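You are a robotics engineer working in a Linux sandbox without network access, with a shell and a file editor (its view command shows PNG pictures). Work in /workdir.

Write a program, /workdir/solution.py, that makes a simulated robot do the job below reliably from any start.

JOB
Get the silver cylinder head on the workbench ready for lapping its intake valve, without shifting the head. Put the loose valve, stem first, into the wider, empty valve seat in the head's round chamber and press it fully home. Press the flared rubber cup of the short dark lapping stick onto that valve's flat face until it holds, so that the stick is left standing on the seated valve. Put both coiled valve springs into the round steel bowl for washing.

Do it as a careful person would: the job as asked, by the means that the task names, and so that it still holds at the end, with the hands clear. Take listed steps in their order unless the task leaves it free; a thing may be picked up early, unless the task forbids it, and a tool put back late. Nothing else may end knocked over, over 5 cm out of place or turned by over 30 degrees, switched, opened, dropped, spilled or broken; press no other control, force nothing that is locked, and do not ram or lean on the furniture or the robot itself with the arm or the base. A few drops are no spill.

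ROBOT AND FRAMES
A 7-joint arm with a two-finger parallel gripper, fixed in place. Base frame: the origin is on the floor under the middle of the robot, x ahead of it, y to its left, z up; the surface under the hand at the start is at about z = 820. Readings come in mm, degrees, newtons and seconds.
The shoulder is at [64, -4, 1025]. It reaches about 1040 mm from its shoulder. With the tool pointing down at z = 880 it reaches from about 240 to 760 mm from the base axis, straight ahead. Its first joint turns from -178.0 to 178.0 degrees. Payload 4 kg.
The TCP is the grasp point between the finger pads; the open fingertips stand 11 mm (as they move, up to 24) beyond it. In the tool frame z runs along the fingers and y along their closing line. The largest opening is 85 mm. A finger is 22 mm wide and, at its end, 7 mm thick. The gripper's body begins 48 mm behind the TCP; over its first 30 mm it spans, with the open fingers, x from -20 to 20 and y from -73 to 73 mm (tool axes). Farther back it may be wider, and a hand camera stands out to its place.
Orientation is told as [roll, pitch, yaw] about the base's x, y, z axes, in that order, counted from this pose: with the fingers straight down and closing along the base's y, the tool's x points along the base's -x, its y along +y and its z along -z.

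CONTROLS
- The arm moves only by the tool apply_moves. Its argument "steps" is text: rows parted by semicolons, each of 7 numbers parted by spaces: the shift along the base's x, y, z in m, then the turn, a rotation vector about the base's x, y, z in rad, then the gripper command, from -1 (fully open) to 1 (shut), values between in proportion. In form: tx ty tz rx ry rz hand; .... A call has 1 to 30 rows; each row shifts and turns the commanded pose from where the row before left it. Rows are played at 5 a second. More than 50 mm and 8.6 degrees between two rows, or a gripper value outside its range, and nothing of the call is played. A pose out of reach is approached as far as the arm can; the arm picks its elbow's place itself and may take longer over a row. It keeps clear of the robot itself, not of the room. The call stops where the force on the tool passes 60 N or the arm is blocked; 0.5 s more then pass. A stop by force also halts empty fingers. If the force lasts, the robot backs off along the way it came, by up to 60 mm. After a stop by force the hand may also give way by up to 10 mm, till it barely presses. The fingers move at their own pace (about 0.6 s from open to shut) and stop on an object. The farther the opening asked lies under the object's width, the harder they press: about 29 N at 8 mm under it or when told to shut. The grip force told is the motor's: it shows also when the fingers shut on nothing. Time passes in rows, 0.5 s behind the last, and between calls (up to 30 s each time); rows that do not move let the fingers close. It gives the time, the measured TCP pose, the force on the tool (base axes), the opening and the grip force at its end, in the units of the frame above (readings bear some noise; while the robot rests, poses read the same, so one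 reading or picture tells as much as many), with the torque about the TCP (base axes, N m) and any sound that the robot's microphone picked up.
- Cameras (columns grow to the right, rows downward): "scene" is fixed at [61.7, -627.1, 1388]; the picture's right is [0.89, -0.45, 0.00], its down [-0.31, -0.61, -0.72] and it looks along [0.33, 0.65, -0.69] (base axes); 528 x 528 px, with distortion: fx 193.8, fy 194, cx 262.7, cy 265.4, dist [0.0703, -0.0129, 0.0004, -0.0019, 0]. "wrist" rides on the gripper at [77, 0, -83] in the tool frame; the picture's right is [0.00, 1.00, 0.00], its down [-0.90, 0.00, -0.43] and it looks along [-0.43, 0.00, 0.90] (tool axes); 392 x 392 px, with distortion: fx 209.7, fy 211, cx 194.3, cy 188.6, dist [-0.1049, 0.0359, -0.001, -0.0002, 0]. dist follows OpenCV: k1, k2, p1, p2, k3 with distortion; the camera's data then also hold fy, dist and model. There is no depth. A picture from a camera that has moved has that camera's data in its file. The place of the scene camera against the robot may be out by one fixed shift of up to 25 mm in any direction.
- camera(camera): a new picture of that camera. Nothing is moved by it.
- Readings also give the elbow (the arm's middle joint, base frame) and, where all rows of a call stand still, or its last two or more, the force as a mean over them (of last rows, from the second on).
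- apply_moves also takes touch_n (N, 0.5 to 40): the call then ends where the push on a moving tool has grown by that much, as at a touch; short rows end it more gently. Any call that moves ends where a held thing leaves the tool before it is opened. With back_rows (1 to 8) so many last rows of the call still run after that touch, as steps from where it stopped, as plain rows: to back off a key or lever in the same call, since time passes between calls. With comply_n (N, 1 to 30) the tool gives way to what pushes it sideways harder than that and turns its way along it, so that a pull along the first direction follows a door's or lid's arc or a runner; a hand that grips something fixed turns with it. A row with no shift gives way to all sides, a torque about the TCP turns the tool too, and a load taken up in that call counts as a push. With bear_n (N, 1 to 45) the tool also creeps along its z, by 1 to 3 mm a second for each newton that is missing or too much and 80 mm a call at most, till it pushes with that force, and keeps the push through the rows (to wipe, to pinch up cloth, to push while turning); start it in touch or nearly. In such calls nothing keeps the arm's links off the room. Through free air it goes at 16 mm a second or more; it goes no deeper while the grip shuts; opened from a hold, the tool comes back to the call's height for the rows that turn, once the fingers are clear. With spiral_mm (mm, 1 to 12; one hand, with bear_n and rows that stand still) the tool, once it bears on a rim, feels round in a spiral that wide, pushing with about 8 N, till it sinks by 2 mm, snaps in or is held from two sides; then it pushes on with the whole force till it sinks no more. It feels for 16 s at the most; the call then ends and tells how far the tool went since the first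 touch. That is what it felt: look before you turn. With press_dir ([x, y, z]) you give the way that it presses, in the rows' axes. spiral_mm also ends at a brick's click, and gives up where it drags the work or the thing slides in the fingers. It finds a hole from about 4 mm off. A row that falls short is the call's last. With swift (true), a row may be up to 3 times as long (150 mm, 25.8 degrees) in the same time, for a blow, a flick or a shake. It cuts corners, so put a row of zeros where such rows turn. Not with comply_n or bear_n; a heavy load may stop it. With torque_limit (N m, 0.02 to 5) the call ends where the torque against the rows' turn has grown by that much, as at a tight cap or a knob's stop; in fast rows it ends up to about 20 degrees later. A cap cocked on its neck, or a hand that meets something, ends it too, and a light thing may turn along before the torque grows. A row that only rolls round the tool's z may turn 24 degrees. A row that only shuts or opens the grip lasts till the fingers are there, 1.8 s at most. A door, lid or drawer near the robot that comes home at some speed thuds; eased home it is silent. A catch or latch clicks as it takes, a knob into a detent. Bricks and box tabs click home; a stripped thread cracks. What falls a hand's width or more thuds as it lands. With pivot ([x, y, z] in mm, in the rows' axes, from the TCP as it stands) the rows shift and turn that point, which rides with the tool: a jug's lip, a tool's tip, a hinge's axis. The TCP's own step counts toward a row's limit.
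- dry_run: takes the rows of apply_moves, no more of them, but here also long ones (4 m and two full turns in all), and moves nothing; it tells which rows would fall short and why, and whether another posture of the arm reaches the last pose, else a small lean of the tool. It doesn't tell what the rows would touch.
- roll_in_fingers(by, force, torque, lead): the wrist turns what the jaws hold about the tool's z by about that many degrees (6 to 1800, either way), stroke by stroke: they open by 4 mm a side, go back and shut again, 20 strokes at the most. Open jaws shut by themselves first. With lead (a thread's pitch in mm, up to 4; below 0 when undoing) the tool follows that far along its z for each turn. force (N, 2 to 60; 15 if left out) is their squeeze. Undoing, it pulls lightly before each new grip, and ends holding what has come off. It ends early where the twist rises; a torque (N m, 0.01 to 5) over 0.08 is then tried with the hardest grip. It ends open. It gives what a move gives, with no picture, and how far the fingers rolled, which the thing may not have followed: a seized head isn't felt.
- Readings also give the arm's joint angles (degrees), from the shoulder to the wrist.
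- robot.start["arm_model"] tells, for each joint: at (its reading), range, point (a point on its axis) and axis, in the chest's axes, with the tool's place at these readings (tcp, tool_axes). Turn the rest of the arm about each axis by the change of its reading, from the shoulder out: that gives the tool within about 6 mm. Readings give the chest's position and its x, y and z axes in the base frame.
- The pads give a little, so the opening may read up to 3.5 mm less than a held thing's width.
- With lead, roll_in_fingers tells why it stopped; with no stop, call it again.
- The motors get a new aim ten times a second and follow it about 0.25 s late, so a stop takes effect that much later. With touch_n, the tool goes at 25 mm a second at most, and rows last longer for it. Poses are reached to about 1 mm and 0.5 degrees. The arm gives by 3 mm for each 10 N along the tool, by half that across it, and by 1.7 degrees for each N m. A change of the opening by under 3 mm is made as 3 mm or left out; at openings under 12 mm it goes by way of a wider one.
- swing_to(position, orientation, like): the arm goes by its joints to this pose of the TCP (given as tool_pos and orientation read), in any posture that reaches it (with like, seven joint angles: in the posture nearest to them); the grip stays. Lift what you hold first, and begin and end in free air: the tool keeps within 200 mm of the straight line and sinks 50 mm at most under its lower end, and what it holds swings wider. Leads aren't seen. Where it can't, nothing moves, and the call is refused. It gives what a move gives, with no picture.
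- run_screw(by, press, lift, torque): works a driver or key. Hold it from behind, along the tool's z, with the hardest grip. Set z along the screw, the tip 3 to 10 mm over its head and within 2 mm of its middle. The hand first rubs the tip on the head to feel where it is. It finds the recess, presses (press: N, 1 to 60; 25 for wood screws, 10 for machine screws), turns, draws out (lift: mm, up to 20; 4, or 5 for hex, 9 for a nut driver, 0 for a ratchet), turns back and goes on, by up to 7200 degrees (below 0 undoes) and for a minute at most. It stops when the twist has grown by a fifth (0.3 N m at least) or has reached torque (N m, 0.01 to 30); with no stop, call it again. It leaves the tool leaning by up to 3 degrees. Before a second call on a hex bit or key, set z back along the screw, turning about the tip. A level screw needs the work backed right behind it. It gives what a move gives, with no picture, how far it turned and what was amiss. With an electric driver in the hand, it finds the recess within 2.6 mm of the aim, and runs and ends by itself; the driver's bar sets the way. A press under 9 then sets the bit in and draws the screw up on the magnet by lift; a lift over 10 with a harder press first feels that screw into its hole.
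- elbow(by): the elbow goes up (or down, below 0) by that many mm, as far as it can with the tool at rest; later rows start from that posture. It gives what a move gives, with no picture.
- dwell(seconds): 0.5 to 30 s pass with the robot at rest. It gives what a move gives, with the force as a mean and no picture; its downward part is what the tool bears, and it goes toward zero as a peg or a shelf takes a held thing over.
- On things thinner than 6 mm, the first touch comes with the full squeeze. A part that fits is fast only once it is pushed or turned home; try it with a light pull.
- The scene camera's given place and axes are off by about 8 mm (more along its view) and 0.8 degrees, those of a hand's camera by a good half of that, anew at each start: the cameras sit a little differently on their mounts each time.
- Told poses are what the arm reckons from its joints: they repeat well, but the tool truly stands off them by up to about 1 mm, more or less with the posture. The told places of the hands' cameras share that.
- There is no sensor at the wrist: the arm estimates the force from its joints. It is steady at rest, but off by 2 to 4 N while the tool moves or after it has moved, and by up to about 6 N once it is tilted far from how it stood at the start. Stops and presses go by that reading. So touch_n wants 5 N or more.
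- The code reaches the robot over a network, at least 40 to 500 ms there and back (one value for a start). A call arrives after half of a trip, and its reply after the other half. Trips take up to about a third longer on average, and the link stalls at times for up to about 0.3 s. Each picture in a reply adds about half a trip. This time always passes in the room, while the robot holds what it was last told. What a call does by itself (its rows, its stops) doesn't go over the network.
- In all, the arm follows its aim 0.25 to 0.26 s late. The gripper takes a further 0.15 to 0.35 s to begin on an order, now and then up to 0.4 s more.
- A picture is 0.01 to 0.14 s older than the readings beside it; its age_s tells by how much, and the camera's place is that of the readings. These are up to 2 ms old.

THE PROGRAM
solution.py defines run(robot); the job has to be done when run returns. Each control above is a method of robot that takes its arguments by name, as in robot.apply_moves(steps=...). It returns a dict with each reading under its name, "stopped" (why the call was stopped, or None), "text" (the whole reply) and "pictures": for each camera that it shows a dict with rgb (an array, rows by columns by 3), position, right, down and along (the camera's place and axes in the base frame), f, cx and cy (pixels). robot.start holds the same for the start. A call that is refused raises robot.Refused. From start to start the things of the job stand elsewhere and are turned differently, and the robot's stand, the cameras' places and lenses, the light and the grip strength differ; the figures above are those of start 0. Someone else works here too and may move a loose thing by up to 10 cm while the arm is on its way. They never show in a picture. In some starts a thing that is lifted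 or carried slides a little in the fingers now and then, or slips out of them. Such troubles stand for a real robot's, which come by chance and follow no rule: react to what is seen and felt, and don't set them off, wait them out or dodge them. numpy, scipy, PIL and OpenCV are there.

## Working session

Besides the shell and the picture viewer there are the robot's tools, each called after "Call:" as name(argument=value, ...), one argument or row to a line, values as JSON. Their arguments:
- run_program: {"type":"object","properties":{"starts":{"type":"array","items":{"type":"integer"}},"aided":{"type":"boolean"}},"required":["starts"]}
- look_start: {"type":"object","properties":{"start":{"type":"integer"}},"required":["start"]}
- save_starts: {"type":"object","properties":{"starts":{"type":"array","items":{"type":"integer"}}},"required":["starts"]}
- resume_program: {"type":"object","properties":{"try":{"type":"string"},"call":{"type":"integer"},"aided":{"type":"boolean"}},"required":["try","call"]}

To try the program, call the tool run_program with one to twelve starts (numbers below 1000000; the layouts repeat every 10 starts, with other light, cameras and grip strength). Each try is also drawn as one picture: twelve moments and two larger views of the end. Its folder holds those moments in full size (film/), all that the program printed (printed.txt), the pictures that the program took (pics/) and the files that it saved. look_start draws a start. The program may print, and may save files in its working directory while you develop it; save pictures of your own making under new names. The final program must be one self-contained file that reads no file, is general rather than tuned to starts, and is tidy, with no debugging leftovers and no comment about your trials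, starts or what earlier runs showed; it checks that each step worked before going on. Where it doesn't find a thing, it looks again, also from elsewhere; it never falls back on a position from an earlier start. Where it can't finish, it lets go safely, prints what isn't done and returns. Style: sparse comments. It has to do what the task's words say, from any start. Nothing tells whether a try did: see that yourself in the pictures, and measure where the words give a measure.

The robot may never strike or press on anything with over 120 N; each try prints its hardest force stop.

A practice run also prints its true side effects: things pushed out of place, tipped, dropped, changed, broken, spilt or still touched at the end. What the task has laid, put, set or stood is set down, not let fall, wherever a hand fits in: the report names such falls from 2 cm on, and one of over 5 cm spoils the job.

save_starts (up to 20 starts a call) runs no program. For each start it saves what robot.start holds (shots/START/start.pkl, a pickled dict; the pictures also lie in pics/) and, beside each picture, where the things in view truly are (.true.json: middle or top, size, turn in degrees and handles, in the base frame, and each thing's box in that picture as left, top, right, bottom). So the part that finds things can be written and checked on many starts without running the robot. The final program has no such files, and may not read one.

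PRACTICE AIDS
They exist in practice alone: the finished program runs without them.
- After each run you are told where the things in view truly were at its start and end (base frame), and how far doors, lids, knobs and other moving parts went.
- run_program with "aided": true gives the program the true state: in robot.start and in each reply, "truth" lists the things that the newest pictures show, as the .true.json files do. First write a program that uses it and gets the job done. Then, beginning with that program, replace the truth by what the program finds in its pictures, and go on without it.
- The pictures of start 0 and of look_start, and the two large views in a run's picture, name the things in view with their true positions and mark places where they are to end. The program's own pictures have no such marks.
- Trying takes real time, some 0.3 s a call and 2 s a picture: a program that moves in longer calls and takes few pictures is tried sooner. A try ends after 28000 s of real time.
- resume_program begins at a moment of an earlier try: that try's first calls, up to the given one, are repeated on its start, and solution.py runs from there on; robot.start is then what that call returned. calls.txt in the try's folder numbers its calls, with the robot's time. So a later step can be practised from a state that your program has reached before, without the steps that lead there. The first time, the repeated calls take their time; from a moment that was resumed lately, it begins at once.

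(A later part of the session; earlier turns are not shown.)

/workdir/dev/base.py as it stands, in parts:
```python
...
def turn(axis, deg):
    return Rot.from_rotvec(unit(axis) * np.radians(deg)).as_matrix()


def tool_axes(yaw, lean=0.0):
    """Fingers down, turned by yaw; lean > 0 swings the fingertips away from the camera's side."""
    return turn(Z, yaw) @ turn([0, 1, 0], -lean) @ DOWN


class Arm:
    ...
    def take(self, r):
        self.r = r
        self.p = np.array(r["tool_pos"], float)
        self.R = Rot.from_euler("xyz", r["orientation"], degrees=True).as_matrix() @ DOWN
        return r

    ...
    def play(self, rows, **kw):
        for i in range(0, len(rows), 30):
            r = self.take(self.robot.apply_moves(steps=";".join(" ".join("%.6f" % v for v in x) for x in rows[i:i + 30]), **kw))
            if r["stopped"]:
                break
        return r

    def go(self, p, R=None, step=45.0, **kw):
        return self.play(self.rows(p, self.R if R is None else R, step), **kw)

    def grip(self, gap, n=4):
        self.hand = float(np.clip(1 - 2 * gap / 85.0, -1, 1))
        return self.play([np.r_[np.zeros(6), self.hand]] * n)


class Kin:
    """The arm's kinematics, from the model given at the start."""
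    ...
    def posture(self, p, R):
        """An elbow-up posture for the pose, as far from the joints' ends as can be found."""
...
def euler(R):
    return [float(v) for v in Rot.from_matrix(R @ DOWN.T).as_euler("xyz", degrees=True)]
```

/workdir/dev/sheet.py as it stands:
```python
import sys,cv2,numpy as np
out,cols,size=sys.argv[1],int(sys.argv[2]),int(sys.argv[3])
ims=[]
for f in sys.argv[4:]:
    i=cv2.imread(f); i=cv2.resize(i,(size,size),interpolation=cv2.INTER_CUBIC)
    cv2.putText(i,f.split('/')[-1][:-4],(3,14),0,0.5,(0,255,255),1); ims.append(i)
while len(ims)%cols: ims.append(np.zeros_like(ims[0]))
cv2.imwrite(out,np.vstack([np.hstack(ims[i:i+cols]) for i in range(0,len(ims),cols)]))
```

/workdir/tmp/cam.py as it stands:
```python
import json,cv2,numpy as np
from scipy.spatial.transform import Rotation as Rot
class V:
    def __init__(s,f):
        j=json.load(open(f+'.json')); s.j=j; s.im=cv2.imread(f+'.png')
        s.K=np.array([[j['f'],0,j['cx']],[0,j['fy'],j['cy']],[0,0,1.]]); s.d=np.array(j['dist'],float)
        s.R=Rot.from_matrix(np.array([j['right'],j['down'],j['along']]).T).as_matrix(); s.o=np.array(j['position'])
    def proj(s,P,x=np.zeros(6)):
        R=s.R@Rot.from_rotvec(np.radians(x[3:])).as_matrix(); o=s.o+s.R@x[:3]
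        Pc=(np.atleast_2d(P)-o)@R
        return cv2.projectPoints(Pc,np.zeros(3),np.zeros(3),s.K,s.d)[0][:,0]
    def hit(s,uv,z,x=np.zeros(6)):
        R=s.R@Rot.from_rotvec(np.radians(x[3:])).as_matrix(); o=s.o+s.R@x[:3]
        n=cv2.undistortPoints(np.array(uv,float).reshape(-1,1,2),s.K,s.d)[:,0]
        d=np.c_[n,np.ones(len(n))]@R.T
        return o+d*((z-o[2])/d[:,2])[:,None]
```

```bash
cd /workdir; grep -E "^(touch|dwell|grip)" runs/006_start8/printed.txt | cut -c1-170; F=($(ls runs/006_start8/pics/*wrist.png)); python3 dev/sheet.py tmp/a.png 4 392 ${F[@]:2:12}
```

```text
grip 11.4 [479.7, -339.7, 870.7] [0.4, -0.1, 160.2] F [-0.6, 2.6, 0.4] gap 85.2 0.0 None ['mean force: [-0.64, 2.62, 0.42]', "joints allow a turn about the tool's z of: [
touch 14.7 [480.6, -340.0, 831.2] [0.5, -0.2, 160.2] F [0.5, 1.1, 0.3] gap 85.2 0.0 stopped in row 9: the force on the tool changed by as much as was asked; the commanded
dwell 15.8 [480.7, -340.2, 831.4] [0.5, -0.1, 160.2] F [0.6, 1.1, -0.2] gap 85.2 0.1 None ['mean force: [0.46, 1.01, -0.18]']
grip 18.7 [479.0, -340.3, 869.3] [-0.3, 0.1, 160.2] F [-0.1, 2.5, -0.8] gap 45.2 0.0 None ['mean force: [0.16, 2.46, -0.99]', "joints allow a turn about the tool's z of: 
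touch 21.5 [479.4, -340.4, 841.7] [-0.2, 0.0, 160.2] F [-1.1, 3.3, 0.8] gap 45.2 0.1 stopped in row 6: the force on the tool changed by as much as was asked; the commande
dwell 22.6 [479.5, -340.6, 841.7] [-0.2, 0.1, 160.2] F [-1.0, 2.8, 0.0] gap 45.2 0.1 None ['mean force: [-1.0, 2.93, 0.15]']
grip 25.3 [480.1, -339.2, 869.8] [-0.2, 0.1, 159.7] F [-1.6, 2.4, -0.5] gap 25.2 0.0 None ['mean force: [-1.6, 2.47, -0.5]', "joints allow a turn about the tool's z of: [
touch 27.7 [480.1, -340.3, 843.6] [-0.2, 0.0, 159.7] F [0.0, 1.0, 0.2] gap 25.2 0.1 stopped in row 4: the force on the tool changed by as much as was asked; the commanded
dwell 28.8 [480.3, -340.4, 843.6] [-0.2, 0.1, 159.7] F [0.2, 0.9, -0.1] gap 25.2 0.1 None ['mean force: [0.08, 0.88, 0.03]']
grip 31.4 [479.5, -339.8, 870.5] [0.2, -0.1, 160.1] F [0.7, 1.7, -0.8] gap 0.0 20.6 None ['mean force: [0.69, 1.81, -0.72]', "joints allow a turn about the tool's z of: [
touch 33.8 [480.1, -340.1, 843.8] [0.2, -0.2, 160.2] F [0.5, 2.1, 2.3] gap 0.0 20.4 stopped in row 4: the force on the tool changed by as much as was asked; the commanded
dwell 34.8 [480.3, -340.2, 843.8] [0.2, -0.1, 160.2] F [0.6, 1.9, 1.8] gap 0.0 20.1 None ['mean force: [0.52, 1.85, 1.89]']
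grip 45.2 [526.2, -341.0, 844.4] [0.1, 47.0, 165.1] F [-3.0, -1.0, 1.9] gap 24.8 26.6 None ['mean force: [-3.28, -1.08, 1.95]', "joints allow a turn about the tool's z of
```

View /workdir/tmp/a.png

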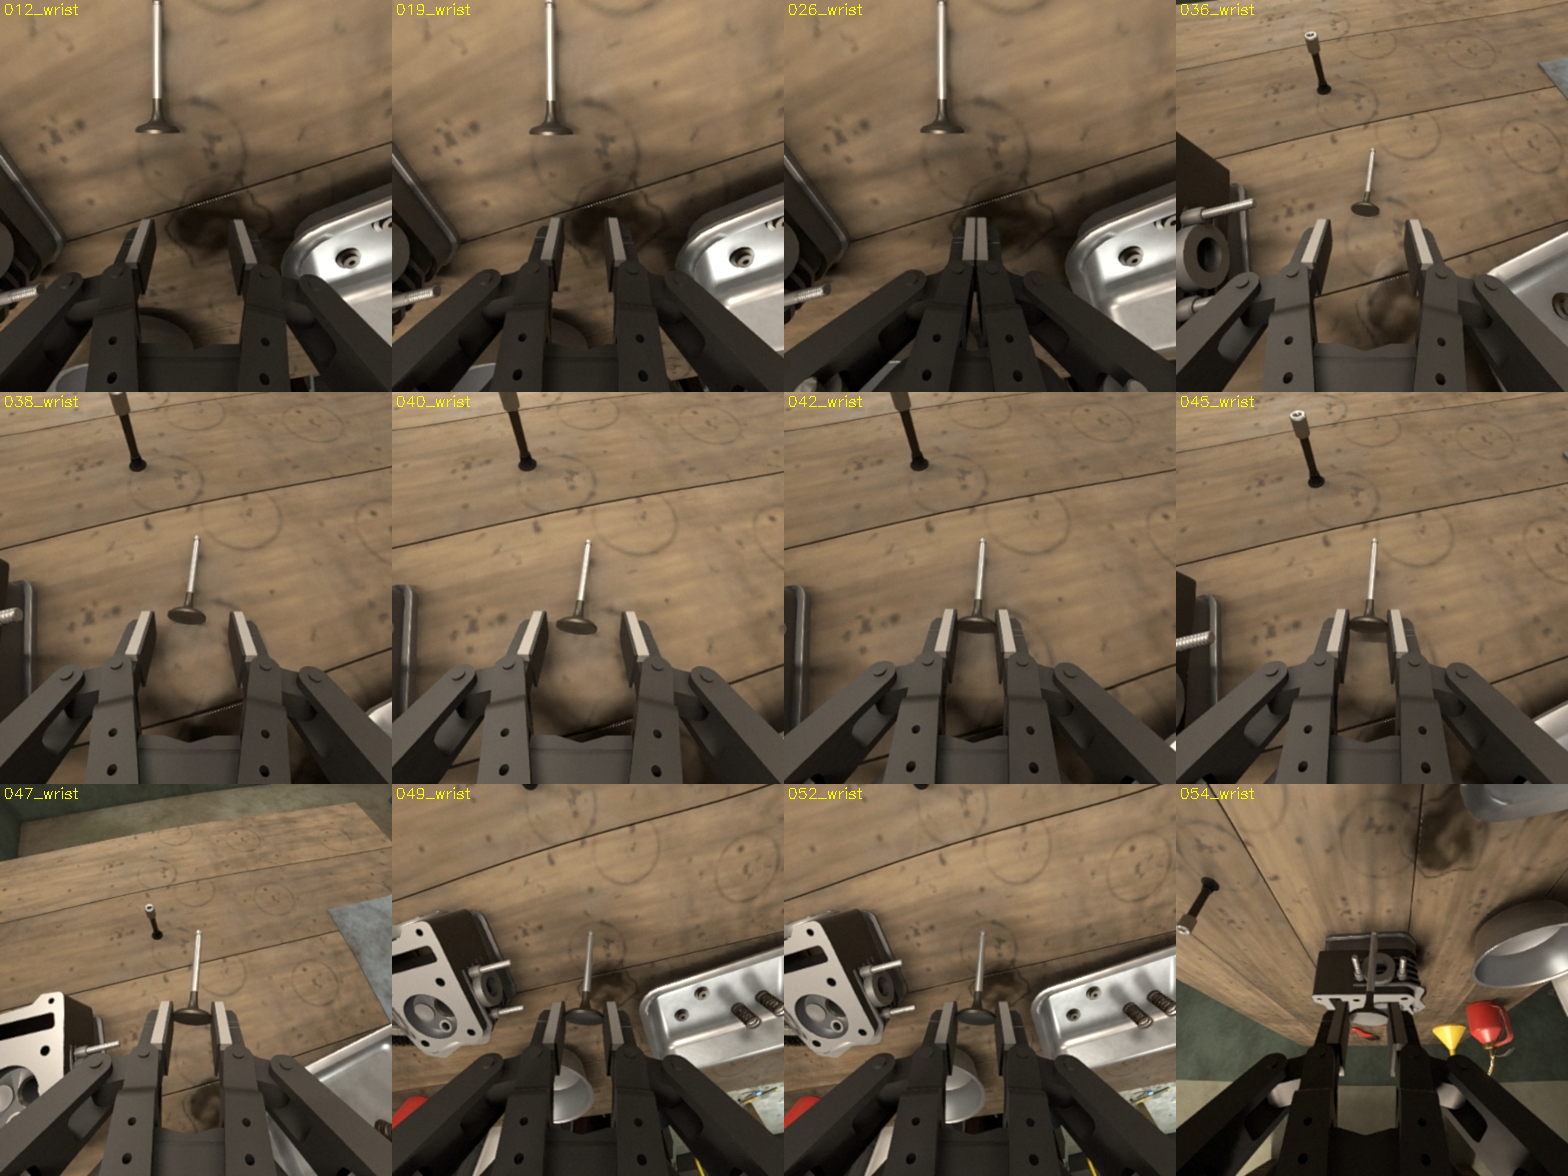

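View /workdir/runs/006_start8/film.png

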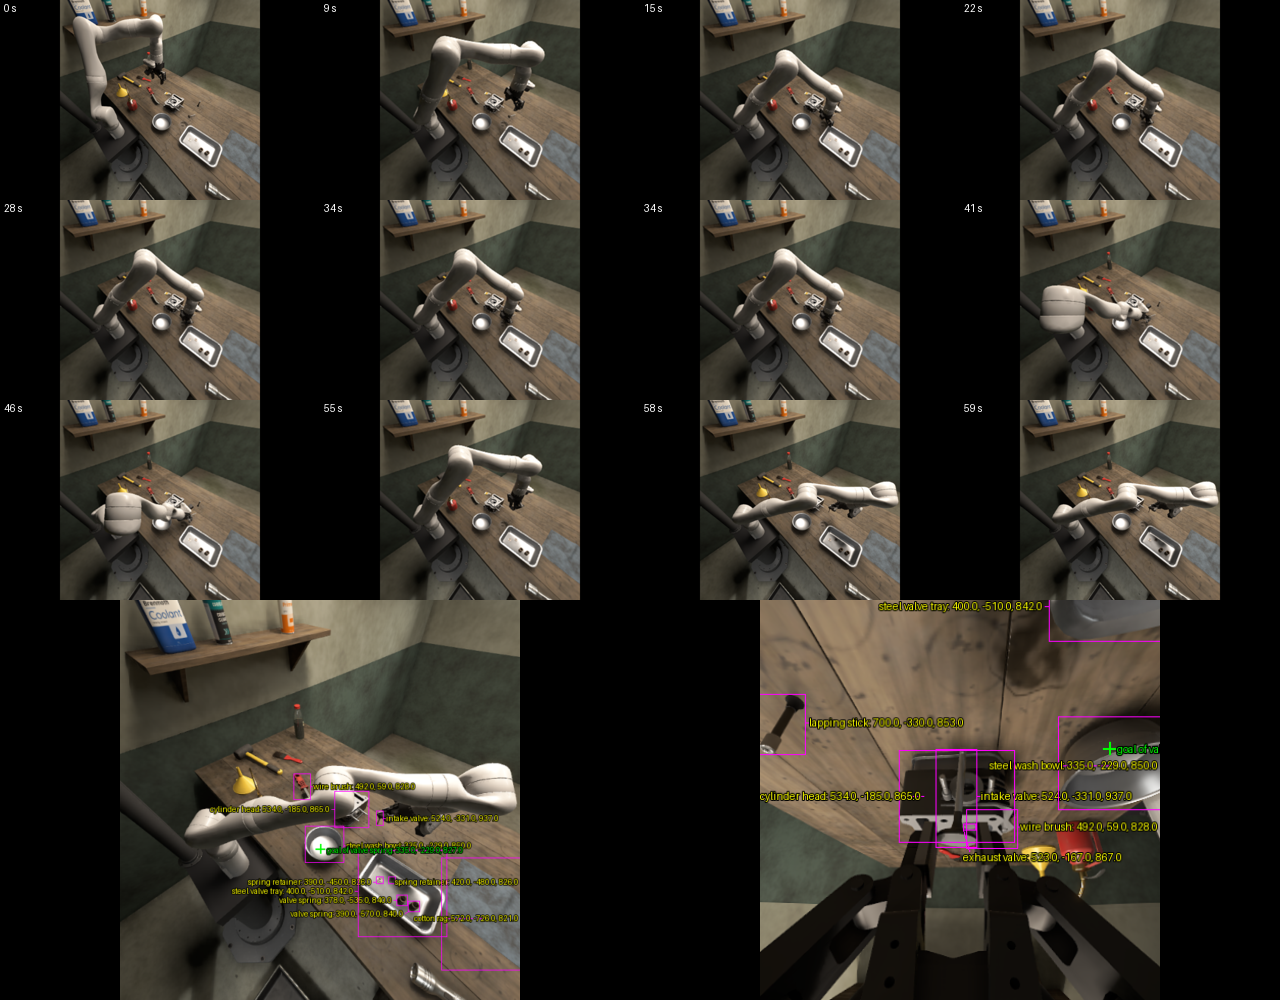

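```bash
cd /workdir
cat > dev/dbg.py <<'EOF'

class Dbg:
    def __init__(s, robot, names=('intake valve',)):
        s.robot = robot; s.a = Arm(robot); s.k = None; s.names = names
        if 'arm_model' in robot.start: s.k = Kin(robot.start)
    def say(s, tag):
        r = s.a.r
        print(tag, r['t'], r['tool_pos'], r['orientation'], 'F', r['ft_force'], 'gap', r['finger_gap'], r['gripper_force'], [l[:150] for l in r['text'].split('\n') if not l.startswith(('t:','tool_pos','orient','ft_','finger','gripper_f','joint','elbow','chest'))])
    def swing(s, p, R):
        q = s.k.posture(np.array(p, float), R)
        s.a.take(s.robot.swing_to(position=[float(v) for v in p], orientation=euler(R), like=[float(v) for v in q]))
    def pic(s):
        r = s.robot.camera(camera='wrist'); out = {}
        for t in r.get('truth') or []:
            out[t['name']] = t
            if t['name'] in s.names: print('     ', t['name'], t['centre'], t['yaw'], t['tilt'], t['foot_top_z'])
        return out
EOF
cat > dev/ex3.py <<'EOF'

def run(robot):
    d = Dbg(robot, ('intake valve', 'cylinder head', 'lapping stick')); a = d.a; say = d.say; pic = d.pic
    d.swing([480, -340, 1050], tool_axes(160))
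    a.grip(45)
    yaw = -20.0
    u = turn(Z, yaw) @ np.array([np.cos(np.radians(8.4)), 0, -np.sin(np.radians(8.4))])
    c = np.array([571, -353, 827.4])
    rim = c - 33 * u
    R = tool_axes(yaw + 180, -47)
    tcp = rim - R[:, 2] * 18.5
    a.go(tcp - R[:, 2] * 40 + [0, 0, 20], R)
    a.go(tcp - R[:, 2] * 10, R)
    a.go(tcp, R, touch_n=6); say('at')
    a.grip(0); say('grip'); pic()
    a.go(a.p + [0, 0, 170], R)
    R2 = tool_axes(60, 34.6)
    a.go(a.p, R2); pic()
    guide = np.array([523, -193, 0.0])
    off = R2[:, 1] * 3.0
    def at(zface):
        return guide + off + Z * zface - R2[:, 2] * 18.5
    a.go(at(995), R2); say('over'); pic()
    a.go(at(965), R2); say('over'); pic()
    for z in (950, 944, 938, 930, 922):
        a.go(at(z), R2, touch_n=6); say('in %d' % z); pic()
        if a.r['stopped']: break
    a.grip(40); say('open'); pic()
    a.go(a.p - R2[:, 2] * 40, R2); pic()
    R3 = tool_axes(180, 0)
    a.go([523, -190, 1000], R3); a.grip(0); pic()
    a.go([523, -190, 960], R3); pic()
    a.go([523, -190, 915], R3, touch_n=6, step=4); say('touch'); pic()
    for f in (10, 20, 30):
        a.play([np.r_[np.zeros(6), 1]] * 10, bear_n=f); say('bear %d' % f)
    a.go([523, -190, 980], R3); pic()
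EOF
cat dev/base.py dev/dbg.py dev/ex3.py > solution.py
```

```text
(no output)
```

Call:
run_program(
  starts=[8],
  aided=true,
)

```text
start 8: the program ran to its end; ended at 54 s after 40 calls; force stops 0; side effects: none; picture: runs/007_start8/film.png
truly, at the start (base frame, mm): intake valve middle [571.0, -353.0, 827.0], turned 105.0 degrees; valve spring middle [390.0, -570.0, 840.0], turned 90.0 degrees; steel wash bowl middle [335.0, -229.0, 850.0], turned -90.0 degrees; valve spring middle [378.0, -535.0, 840.0], turned 130.0 degrees; exhaust valve middle [523.0, -167.0, 867.0], turned -180.0 degrees; cylinder head middle [534.0, -185.0, 865.0], turned -180.0 degrees; wire brush middle [492.0, 59.0, 828.0], turned 70.0 degrees; tube cap middle [628.0, -59.0, 830.0], turned 115.0 degrees; valve paste tube middle [620.0, -30.0, 829.0], turned 115.0 degrees; oil can middle [280.0, 100.0, 913.0], turned -110.0 degrees; lapping stick middle [700.0, -330.0, 853.0], turned 90.0 degrees
truly, at the end (base frame, mm): intake valve middle [577.0, -359.0, 827.0], turned 85.0 degrees; valve spring middle [390.0, -570.0, 840.0], turned 90.0 degrees; steel wash bowl middle [335.0, -229.0, 850.0], turned -90.0 degrees; valve spring middle [378.0, -535.0, 840.0], turned 130.0 degrees; exhaust valve middle [525.0, -163.0, 867.0], turned -179.0 degrees; cylinder head middle [537.0, -181.0, 865.0], turned -179.0 degrees; tube cap middle [628.0, -59.0, 830.0], turned 115.0 degrees; valve paste tube middle [620.0, -30.0, 829.0], turned 115.0 degrees; lapping stick middle [700.0, -330.0, 853.0], turned 90.0 degrees; wire brush middle [492.0, 59.0, 828.0], turned 70.0 degrees; spring retainer middle [390.0, -450.0, 826.0], turned 90.0 degrees; spring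 retainer middle [420.0, -480.0, 826.0], turned 90.0 degrees; steel valve tray middle [400.0, -510.0, 842.0], turned 96.0 degrees; oil can middle [280.0, 100.0, 913.0], turned -110.0 degrees
[820.0, 886.0]
in 930 31.4 [515.3, -200.6, 945.3] [0.0, -34.8, 59.8] F [0.1, 0.1, 0.4] gap 0.0 20.3 []
      intake valve [577.0, -359.0, 827.0] 85.0 82 [805.0, 849.0]
      cylinder head [537.0, -181.0, 865.0] -179.0 0 [820.0, 910.0]
      lapping stick [700.0, -330.0, 853.0] 90.0 0 [820.0, 886.0]
in 922 32.4 [515.0, -200.8, 936.7] [0.2, -34.3, 60.2] F [0.5, 0.3, 0.9] gap 0.0 20.2 []
      intake valve [577.0, -359.0, 827.0] 85.0 82 [805.0, 849.0]
      cylinder head [537.0, -181.0, 865.0] -179.0 0 [820.0, 910.0]
      lapping stick [700.0, -330.0, 853.0] 90.0 0 [820.0, 886.0]
open 34.5 [515.1, -200.9, 936.9] [0.2, -34.3, 60.2] F [0.7, 0.2, 0.8] gap 40.0 0.1 ['mean force: [0.6, 0.11, 0.83]']
      intake valve [577.0, -359.0, 827.0] 85.0 82 [805.0, 849.0]
      cylinder head [537.0, -181.0, 865.0] -179.0 0 [820.0, 910.0]
      lapping stick [700.0, -330.0, 853.0] 90.0 0 [820.0, 886.0]
      intake valve [577.0, -359.0, 827.0] 85.0 82 [805.0, 849.0]
      cylinder head [537.0, -181.0, 865.0] -179.0 0 [820.0, 910.0]
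      lapping stick [700.0, -330.0, 853.0] 90.0 0 [820.0, 886.0]
      intake valve [577.0, -359.0, 827.0] 85.0 82 [805.0, 849.0]
      cylinder head [537.0, -181.0, 865.0] -179.0 0 [820.0, 910.0]
      lapping stick [700.0, -330.0, 853.0] 90.0 0 [820.0, 886.0]
      intake valve [577.0, -359.0, 827.0] 85.0 82 [805.0, 849.0]
      cylinder head [537.0, -181.0, 865.0] -179.0 0 [820.0, 910.0]
      lapping stick [700.0, -330.0, 853.0] 90.0 0 [820.0, 886.0]
touch 45.4 [522.3, -189.6, 923.9] [-0.1, 0.2, -179.8] F [-0.4, 1.5, 0.5] gap 0.0 21.7 ["stopped in row 12: the force on the tool changed by as much as was asked; the commanded pose now lies on the row's line, as far along as the tool got"]
      intake valve [577.0, -359.0, 827.0] 85.0 82 [805.0, 849.0]
      cylinder head [537.0, -181.0, 865.0] -179.0 0 [820.0, 910.0]
      lapping stick [700.0, -330.0, 853.0] 90.0 0 [820.0, 886.0]
bear 10 48.2 [522.8, -189.7, 923.7] [0.0, -0.4, -179.9] F [-3.5, 2.9, 11.1] gap 0.0 16.7 ['mean force: [-3.06, 2.74, 9.38]']
bear 20 50.7 [522.8, -189.7, 923.7] [0.1, -0.4, -179.9] F [-5.7, 3.8, 20.0] gap 0.0 17.4 ['mean force: [-5.66, 3.79, 19.16]']
bear 30 53.3 [522.7, -189.7, 923.7] [0.1, -0.1, -179.9] F [-8.1, 4.7, 30.1] gap 0.0 17.3 ['mean force: [-8.16, 4.77, 29.2]']
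      intake valve [577.0, -359.0, 827.0] 85.0 82 [805.0, 849.0]
      cylinder head [537.0, -181.0, 865.0] -179.0 0 [820.0, 910.0]
      lapping stick [700.0, -330.0, 853.0] 90.0 0 [820.0, 886.0]
```

```bash
cd /workdir; head -12 runs/007_start8/printed.txt | cut -c1-250; F=($(ls runs/007_start8/pics/*wrist.png)); python3 dev/sheet.py tmp/a.png 4 300 ${F[@]:1:4}
```

```text
at 15.2 [520.1, -338.6, 850.3] [-1.1, 47.0, 159.7] F [-1.3, -0.3, -1.6] gap 45.2 0.0 ["stopped in row 1: the force on the tool changed by as much as was asked; the commanded pose now lies on the row's line, as far along as the tool got"]
grip 17.1 [520.1, -338.3, 850.4] [-1.0, 47.0, 159.7] F [-1.4, 0.0, -1.9] gap 0.0 19.8 ['mean force: [-1.36, 0.03, -1.83]']
      intake valve [577.0, -359.0, 827.0] 85.0 82 [805.0, 849.0]
      cylinder head [537.0, -181.0, 865.0] -179.0 0 [820.0, 910.0]
      lapping stick [700.0, -330.0, 853.0] 90.0 0 [820.0, 886.0]
      intake valve [577.0, -359.0, 827.0] 85.0 82 [805.0, 849.0]
      cylinder head [537.0, -181.0, 865.0] -179.0 0 [820.0, 910.0]
      lapping stick [700.0, -330.0, 853.0] 90.0 0 [820.0, 886.0]
over 25.4 [514.2, -199.9, 1011.1] [-0.2, -34.4, 60.0] F [0.5, -0.9, -1.0] gap 0.0 19.9 []
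      intake valve [577.0, -359.0, 827.0] 85.0 82 [805.0, 849.0]
      cylinder head [537.0, -181.0, 865.0] -179.0 0 [820.0, 910.0]
      lapping stick [700.0, -330.0, 853.0] 90.0 0 [820.0, 886.0]
```

View /workdir/tmp/a.png

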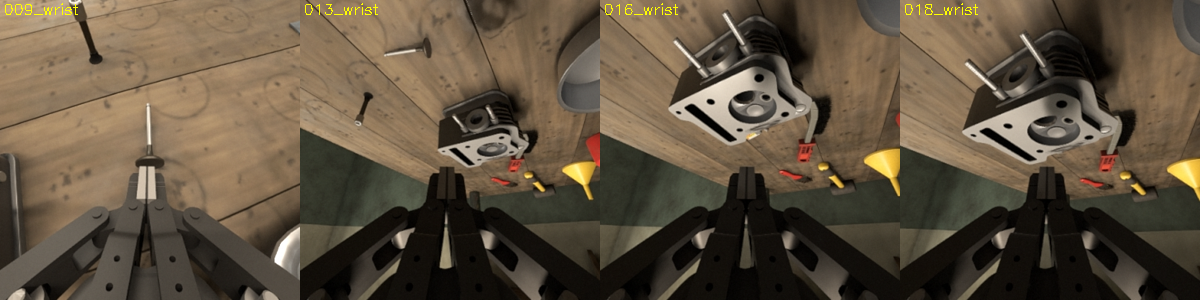

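```bash
cd /workdir; head -8 runs/007_start8/calls.txt; ls runs/007_start8/film; python3 dev/sheet.py tmp/a.png 3 528 $(ls runs/007_start8/film/* | sed -n '3,5p')
```

```text
1 8.7 s swing_to
2 10.7 s apply_moves
3 13.2 s apply_moves
4 14.2 s apply_moves
5 15.2 s apply_moves
6 17.1 s apply_moves
7 17.2 s camera
8 19.4 s apply_moves
00_0s.png
01_9s.png
02_14s.png
03_14s.png
04_19s.png
05_25s.png
06_31s.png
07_39s.png
08_45s.png
09_45s.png
10_51s.png
11_54s.png
```

View /workdir/tmp/a.png

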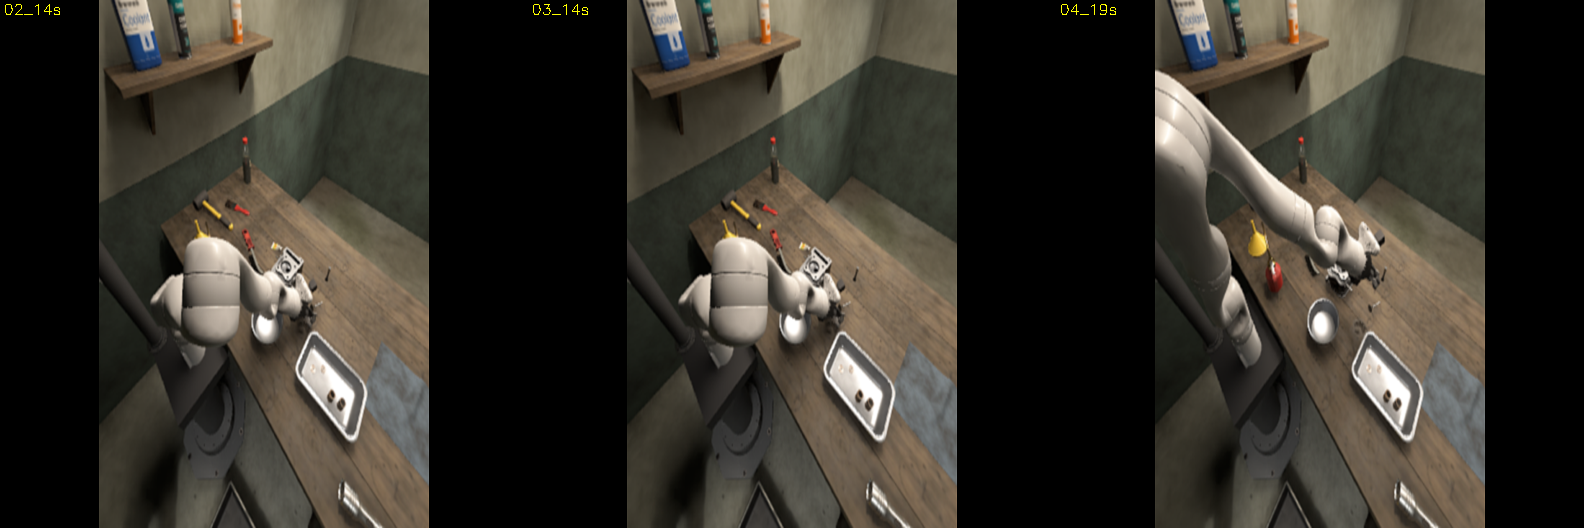

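```bash
cd /workdir; cat > dev/ex4.py <<'EOF'

def run(robot):
    d = Dbg(robot); a = d.a; say = d.say
    c = robot.start['pictures']['scene']
    p = np.array([300, -330, 1150.0])
    print(c['position'], c['along'])
    v = p - c['position']; az = np.degrees(np.arctan2(v[1], v[0]))
    d.swing(p, tool_axes(az + 90))
    for gap in (85, 40):
        a.grip(gap)
        for y in (90, 180):
            a.go(p, tool_axes(az + y)); say('v'); robot.camera(camera='scene')
    a.grip(0); robot.camera(camera='scene')
    a.go(p, tool_axes(az + 180, 45)); say('v'); robot.camera(camera='scene')
EOF
cat dev/base.py dev/dbg.py dev/ex4.py > solution.py
```

```text
(no output)
```

Call:
run_program(
  starts=[17],
)

```text
start 17: the program ran to its end; ended at 26 s after 15 calls; force stops 0; side effects: none; picture: runs/008_start17/film.png
truly, at the start (base frame, mm): intake valve middle [571.0, -403.0, 827.0], turned 105.0 degrees; valve spring middle [390.0, -620.0, 840.0], turned 90.0 degrees; steel wash bowl middle [284.0, -297.0, 850.0], turned 35.0 degrees; valve spring middle [378.0, -585.0, 840.0], turned 130.0 degrees
truly, at the end (base frame, mm): intake valve middle [571.0, -403.0, 827.0], turned 105.0 degrees; valve spring middle [390.0, -620.0, 840.0], turned 90.0 degrees; steel wash bowl middle [284.0, -297.0, 850.0], turned 35.0 degrees; valve spring middle [378.0, -585.0, 840.0], turned 130.0 degrees; exhaust valve middle [523.0, -217.0, 867.0], turned -180.0 degrees; spring retainer middle [390.0, -500.0, 826.0], turned 90.0 degrees; cylinder head middle [534.0, -235.0, 865.0], turned -180.0 degrees; spring retainer middle [420.0, -530.0, 826.0], turned 90.0 degrees; steel valve tray middle [400.0, -560.0, 842.0], turned 96.0 degrees
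[  57.5 -633.5 1381.9] [ 0.2116  0.4659 -0.8592]
v 8.7 [300.0, -330.2, 1149.9] [0.0, 0.3, 141.7] F [-0.7, -0.4, -0.7] gap 85.1 0.0 []
v 12.2 [300.0, -329.8, 1149.6] [0.0, -0.2, -128.9] F [0.7, 0.1, -1.2] gap 85.1 0.1 []
v 17.6 [299.7, -330.2, 1149.6] [-0.2, 0.0, 141.4] F [0.5, -0.5, -0.4] gap 39.9 0.0 []
v 20.9 [300.2, -329.2, 1150.3] [0.3, 0.1, -128.7] F [0.6, -0.9, -0.3] gap 39.9 0.1 []
v 25.2 [298.8, -330.5, 1149.2] [0.3, -45.0, -129.4] F [-3.1, -0.1, 1.7] gap 0.0 34.3 []
```

```bash
cd /workdir; cat > tmp/t.py <<'EOF'
exec(open('tmp/cam.py').read()); exec(open('dev/base.py').read())
import glob
fs=sorted(glob.glob('runs/008_start17/pics/*scene.png'))[1:]
poses=[(141.7,0),(-128.9,0),(141.4,0),(-128.7,0),(-128.7,0),(-129.4,45)]
out=[]
for f,(y,l) in zip(fs,poses):
    v=V(f[:-4]); R=tool_axes(y,l); p=np.array([300,-330,1150.])
    ax=0 if y>0 else 1
    s=1.5
    U,W=np.meshgrid(np.arange(-170,170,1/s),np.arange(-240,60,1/s))
    P=p+U.reshape(-1,1)*R[:,ax]+W.reshape(-1,1)*R[:,2]
    uv=v.proj(P).reshape(*U.shape,2).astype(np.float32)
    im=cv2.remap(v.im,uv[...,0],uv[...,1],cv2.INTER_CUBIC); im=(255*(im/255.)**0.55).astype(np.uint8)
    for u in range(-150,151,50):
        for w in range(-200,51,50):
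            cv2.drawMarker(im,(int((u+170)*s),int((w+240)*s)),(0,0,255) if (u,w)==(0,0) else (0,255,255),0,6)
    cv2.putText(im,'tool '+'xy'[ax]+' right',(3,14),0,.5,(0,255,0))
    out.append(im)
cv2.imwrite('tmp/a.png',np.vstack([np.hstack(out[:3]),np.hstack(out[3:])]))
EOF
python3 tmp/t.py
```

```text
(no output)
```

View /workdir/tmp/a.png

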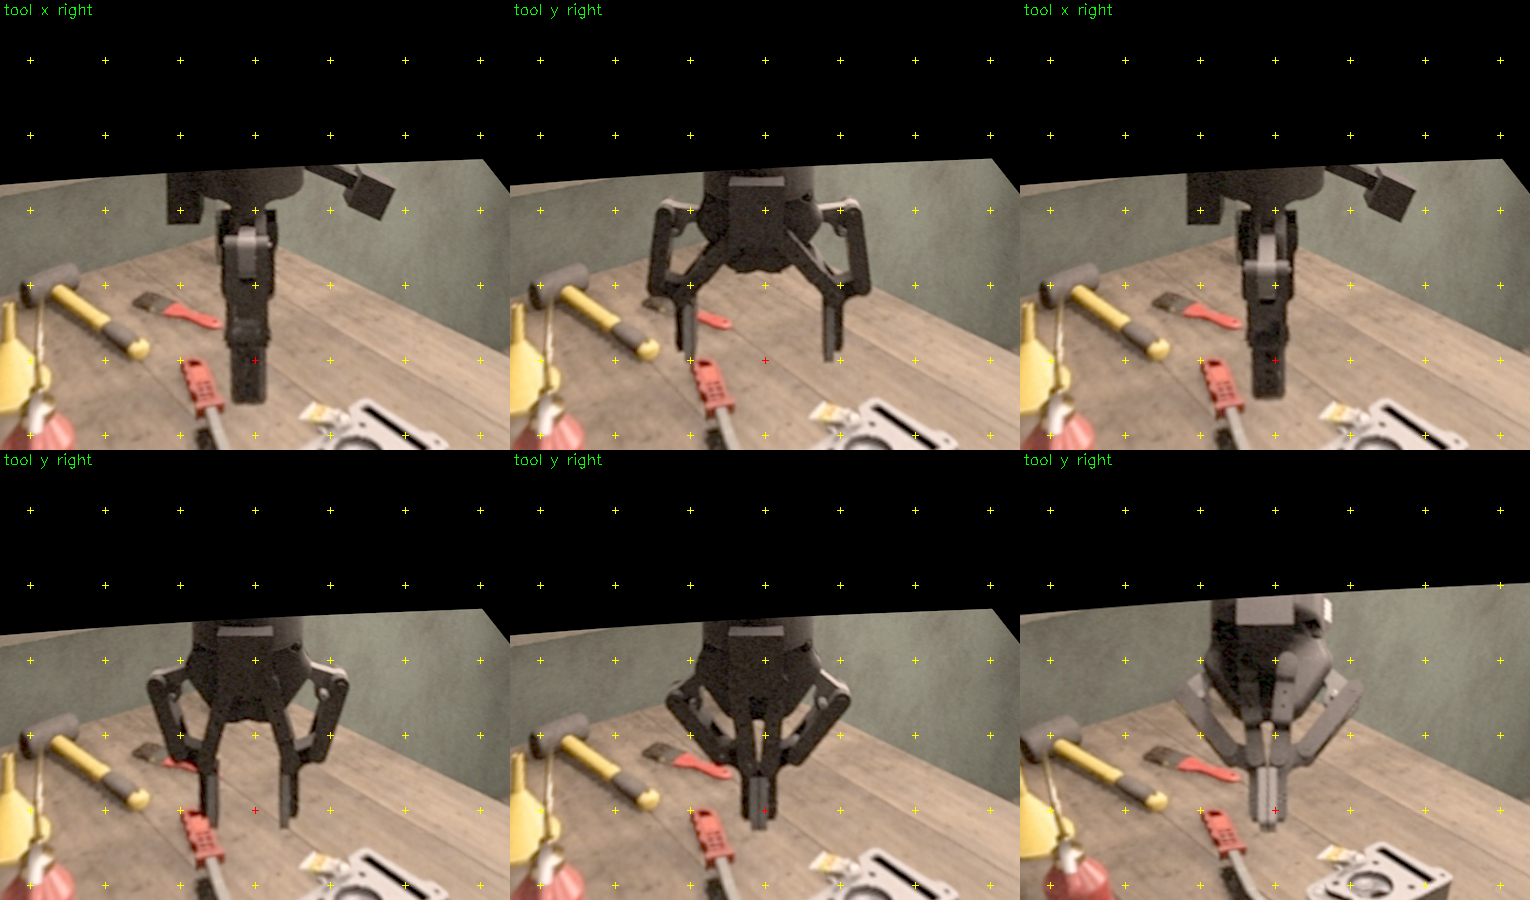

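```bash
cd /workdir
python3 - <<'EOF'
s=open('dev/ex3.py').read()
s=s.replace("-47)","-27)").replace("tool_axes(60, 34.6)","tool_axes(40, 54.6)").replace("a.go(a.p, R2); pic()","d.swing([480, -250, 1050], R2); say('swung'); print(a.r['joint angles']); pic()")
s=s.replace("('intake valve', 'cylinder head', 'lapping stick')","('intake valve',)").replace("(950, 944, 938, 930, 922)","(950, 944, 938, 930, 925)")
open('dev/ex3.py','w').write(s)
EOF
cat dev/base.py dev/dbg.py dev/ex3.py > solution.py
```

```text
(no output)
```

Call:
run_program(
  starts=[8],
  aided=true,
)

```text
start 8: the program ran to its end; ended at 53 s after 36 calls; force stops 0; side effects: none; picture: runs/009_start8/film.png
truly, at the start (base frame, mm): intake valve middle [571.0, -353.0, 827.0], turned 105.0 degrees; valve spring middle [390.0, -570.0, 840.0], turned 90.0 degrees; steel wash bowl middle [335.0, -229.0, 850.0], turned -90.0 degrees; valve spring middle [378.0, -535.0, 840.0], turned 130.0 degrees; exhaust valve middle [523.0, -167.0, 867.0], turned -180.0 degrees; cylinder head middle [534.0, -185.0, 865.0], turned -180.0 degrees; wire brush middle [492.0, 59.0, 828.0], turned 70.0 degrees; tube cap middle [628.0, -59.0, 830.0], turned 115.0 degrees; valve paste tube middle [620.0, -30.0, 829.0], turned 115.0 degrees; oil can middle [280.0, 100.0, 913.0], turned -110.0 degrees; lapping stick middle [700.0, -330.0, 853.0], turned 90.0 degrees
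truly, at the end (base frame, mm): intake valve middle [539.0, -191.0, 905.0], turned 10.0 degrees; valve spring middle [390.0, -570.0, 840.0], turned 90.0 degrees; steel wash bowl middle [335.0, -229.0, 850.0], turned -90.0 degrees; valve spring middle [378.0, -535.0, 840.0], turned 130.0 degrees; exhaust valve middle [525.0, -167.0, 867.0], turned -180.0 degrees; cylinder head middle [536.0, -185.0, 865.0], turned -180.0 degrees; tube cap middle [628.0, -59.0, 830.0], turned 115.0 degrees; valve paste tube middle [620.0, -30.0, 829.0], turned 115.0 degrees; lapping stick middle [700.0, -330.0, 853.0], turned 90.0 degrees; wire brush middle [492.0, 59.0, 828.0], turned 70.0 degrees; spring retainer middle [390.0, -450.0, 826.0], turned 90.0 degrees; spring retainer middle [420.0, -480.0, 826.0], turned 90.0 degrees; steel valve tray middle [400.0, -510.0, 842.0], turned 96.0 degrees; oil can middle [280.0, 100.0, 913.0], turned -110.0 degrees
48.4] [-0.1, 27.0, 160.0] F [-1.3, 0.4, 0.8] gap 45.2 0.0 []
grip 16.7 [533.0, -338.3, 848.7] [0.3, 26.9, 160.2] F [-2.1, 0.6, 0.0] gap 24.4 27.1 ['mean force: [-1.96, 0.4, 0.05]']
      intake valve [571.0, -353.0, 827.0] 103.0 81 [808.0, 847.0]
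swung 24.8 [480.0, -249.8, 1050.1] [0.2, -54.3, 39.9] F [1.8, -0.7, 0.7] gap 24.4 26.6 []
[-63.1, 28.8, -2.8, 92.5, -52.9, 79.4, -59.0]
      intake valve [491.0, -239.0, 1007.0] 27.0 2 [972.0, 1041.0]
over 26.1 [509.1, -200.7, 1005.3] [-0.3, -55.0, 40.1] F [-0.1, -2.1, 1.5] gap 24.4 27.5 []
      intake valve [521.0, -190.0, 962.0] 27.0 1 [928.0, 996.0]
over 27.0 [510.3, -200.3, 976.2] [0.3, -54.5, 39.6] F [0.5, -1.4, 0.4] gap 24.4 26.8 []
      intake valve [521.0, -189.0, 933.0] 27.0 2 [899.0, 967.0]
in 950 28.3 [509.3, -200.5, 960.3] [-0.3, -54.5, 40.5] F [-0.9, -0.5, 0.6] gap 24.4 27.2 []
      intake valve [521.0, -190.0, 917.0] 27.0 1 [883.0, 952.0]
in 944 29.2 [509.4, -200.6, 955.2] [-0.4, -54.5, 40.6] F [-0.6, -0.6, 1.6] gap 24.4 26.2 []
      intake valve [521.0, -190.0, 912.0] 28.0 1 [878.0, 946.0]
in 938 30.4 [509.9, -200.7, 954.9] [-0.1, -54.7, 40.0] F [-0.2, -1.5, 0.0] gap 24.4 27.4 ["stopped in row 1: the force on the tool changed by as much as was asked; the commanded pose now lies on the row's line, as far along as the tool got"]
      intake valve [521.0, -191.0, 912.0] 27.0 1 [878.0, 946.0]
open 32.3 [509.1, -200.2, 954.9] [-0.1, -54.7, 39.9] F [0.2, -1.8, -0.6] gap 40.4 0.1 ['mean force: [0.18, -1.7, -0.47]']
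      intake valve [538.0, -190.0, 906.0] 11.0 44 [872.0, 940.0]
      intake valve [538.0, -190.0, 906.0] 11.0 44 [872.0, 940.0]
      intake valve [538.0, -191.0, 906.0] 11.0 44 [872.0, 940.0]
      intake valve [538.0, -191.0, 906.0] 11.0 44 [872.0, 940.0]
touch 43.6 [522.7, -189.9, 928.9] [-0.1, -0.1, 179.7] F [-2.0, 0.8, 1.7] gap 0.0 20.0 ["stopped in row 10: the force on the tool changed by as much as was asked; the commanded pose now lies on the row's line, as far along as the tool got"]
      intake valve [538.0, -191.0, 906.0] 16.0 45 [872.0, 940.0]
bear 10 46.3 [521.9, -190.5, 926.9] [0.0, -0.1, 179.6] F [-7.4, 0.6, 10.0] gap 0.0 17.0 ['mean force: [-6.3, 0.9, 8.51]']
bear 20 48.9 [521.0, -191.1, 923.8] [0.1, -0.3, 179.6] F [-10.1, 0.7, 18.7] gap 0.0 17.2 ['mean force: [-9.99, 0.79, 17.95]']
bear 30 51.5 [521.0, -191.1, 923.8] [0.3, -0.2, 179.6] F [-13.3, 1.5, 30.6] gap 0.0 17.2 ['mean force: [-12.88, 1.5, 29.22]']
      intake valve [539.0, -191.0, 905.0] 10.0 43 [872.0, 939.0]
```

```bash
cd /workdir; sed -n 12,22p runs/009_start8/calls.txt;  F=($(ls runs/009_start8/pics/*wrist.png)); python3 dev/sheet.py tmp/a.png 4 392 ${F[@]:1:4} ${F[@]:7:4}
cat > dev/ex5.py <<'EOF'

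def run(robot):
    d = Dbg(robot); a = d.a; say = d.say; pic = d.pic
    a.hand = 1.0
    a.play([np.r_[np.zeros(6), 1]] * 5, bear_n=8, spiral_mm=5, press_dir=[0, 0, -1]); say('spiral'); print(a.r['text']); pic()
    a.go([a.p[0], a.p[1], 936], touch_n=8); say('down'); pic()
    a.grip(40); say('open'); pic()
EOF
cat dev/base.py dev/dbg.py dev/ex5.py > solution.py
```

```text
12 26.1 s camera
13 27.0 s apply_moves
14 27.0 s camera
15 28.3 s apply_moves
16 28.4 s camera
17 29.2 s apply_moves
18 29.3 s camera
19 30.4 s apply_moves
20 30.5 s camera
21 32.3 s apply_moves
22 32.4 s camera
```

View /workdir/tmp/a.png

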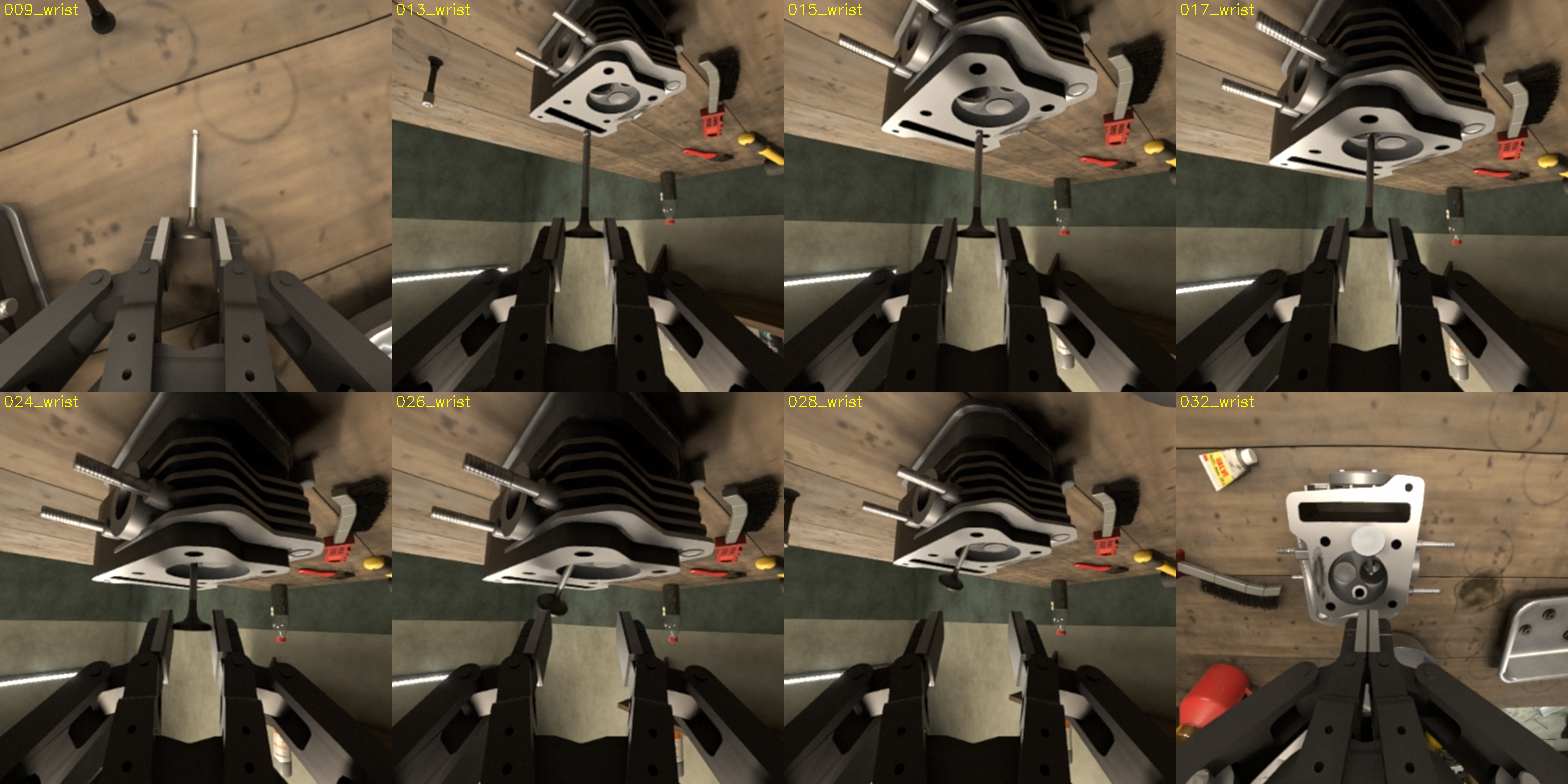

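Call:
resume_program(
  try="runs/009_start8",
  call=17,
  aided=true,
)

```text
start 8: the program ran to its end; ended at 50 s after 6 calls; force stops 0; side effects: none; picture: runs/010_start8/film.png
truly, at the start (base frame, mm): intake valve middle [571.0, -353.0, 827.0], turned 105.0 degrees; valve spring middle [390.0, -570.0, 840.0], turned 90.0 degrees; steel wash bowl middle [335.0, -229.0, 850.0], turned -90.0 degrees; valve spring middle [378.0, -535.0, 840.0], turned 130.0 degrees; exhaust valve middle [523.0, -167.0, 867.0], turned -180.0 degrees; cylinder head middle [534.0, -185.0, 865.0], turned -180.0 degrees; wire brush middle [492.0, 59.0, 828.0], turned 70.0 degrees; tube cap middle [628.0, -59.0, 830.0], turned 115.0 degrees; valve paste tube middle [620.0, -30.0, 829.0], turned 115.0 degrees; oil can middle [280.0, 100.0, 913.0], turned -110.0 degrees; lapping stick middle [700.0, -330.0, 853.0], turned 90.0 degrees
truly, at the end (base frame, mm): intake valve middle [532.0, -174.0, 907.0], turned -9.0 degrees; valve spring middle [390.0, -570.0, 840.0], turned 90.0 degrees; steel wash bowl middle [335.0, -229.0, 850.0], turned -90.0 degrees; valve spring middle [378.0, -535.0, 840.0], turned 130.0 degrees; cylinder head middle [534.0, -185.0, 865.0], turned -180.0 degrees; valve paste tube middle [620.0, -30.0, 829.0], turned 115.0 degrees; lapping stick middle [700.0, -330.0, 853.0], turned 90.0 degrees; wire brush middle [492.0, 59.0, 828.0], turned 70.0 degrees; spring retainer middle [390.0, -450.0, 826.0], turned 90.0 degrees; spring retainer middle [420.0, -480.0, 826.0], turned 90.0 degrees; steel valve tray middle [400.0, -510.0, 842.0], turned 96.0 degrees; oil can middle [280.0, 100.0, 913.0], turned -110.0 degrees
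spiral 46.4 [514.5, -197.8, 946.4] [0.1, -55.2, 39.5] F [-1.6, -1.4, 6.7] gap 24.4 26.9 ['mean force: [0.25, -1.52, 7.93]', 'the tool went since the first touch: [4.7, 2.7, -8.5]']
t: 46.4
tool_pos: [514.5, -197.8, 946.4]
orientation: [0.1, -55.2, 39.5]
ft_force: [-1.6, -1.4, 6.7]
mean force: [0.25, -1.52, 7.93]
ft_torque: [0.33, -0.2, 0.32]
finger_gap: 24.4
gripper_force: 26.9
joint angles: [-57.9, 35.8, -5.1, 105.2, -61.7, 63.5, -45.0]
elbow: [185.9, -210.9, 1365.9]
joints allow a turn about the tool's z of: [130.0, -330.0]
the tool went since the first touch: [4.7, 2.7, -8.5]
chest position: [-0.2, 0.2, 1024.7]
chest axes: [[1.0, 0.0, 0.0001], [0.0, 1.0, -0.0001], [-0.0001, 0.0001, 1.0]]
      intake valve [523.0, -189.0, 912.0] 28.0 5 [877.0, 947.0]
down 47.8 [515.5, -198.7, 943.5] [0.1, -54.8, 39.3] F [-0.1, -2.9, 0.4] gap 0.0 19.6 ["stopped in row 1: the force on the tool changed by as much as was asked; the commanded pose now lies on the row's line, as far along as the tool got"]
      intake valve [532.0, -174.0, 907.0] -9.0 64 [876.0, 937.0]
open 50.0 [513.8, -198.9, 943.5] [0.1, -54.8, 39.4] F [0.5, -2.0, 0.7] gap 40.0 0.0 ['mean force: [0.42, -2.05, 0.49]']
      intake valve [532.0, -174.0, 907.0] -9.0 64 [876.0, 937.0]
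```

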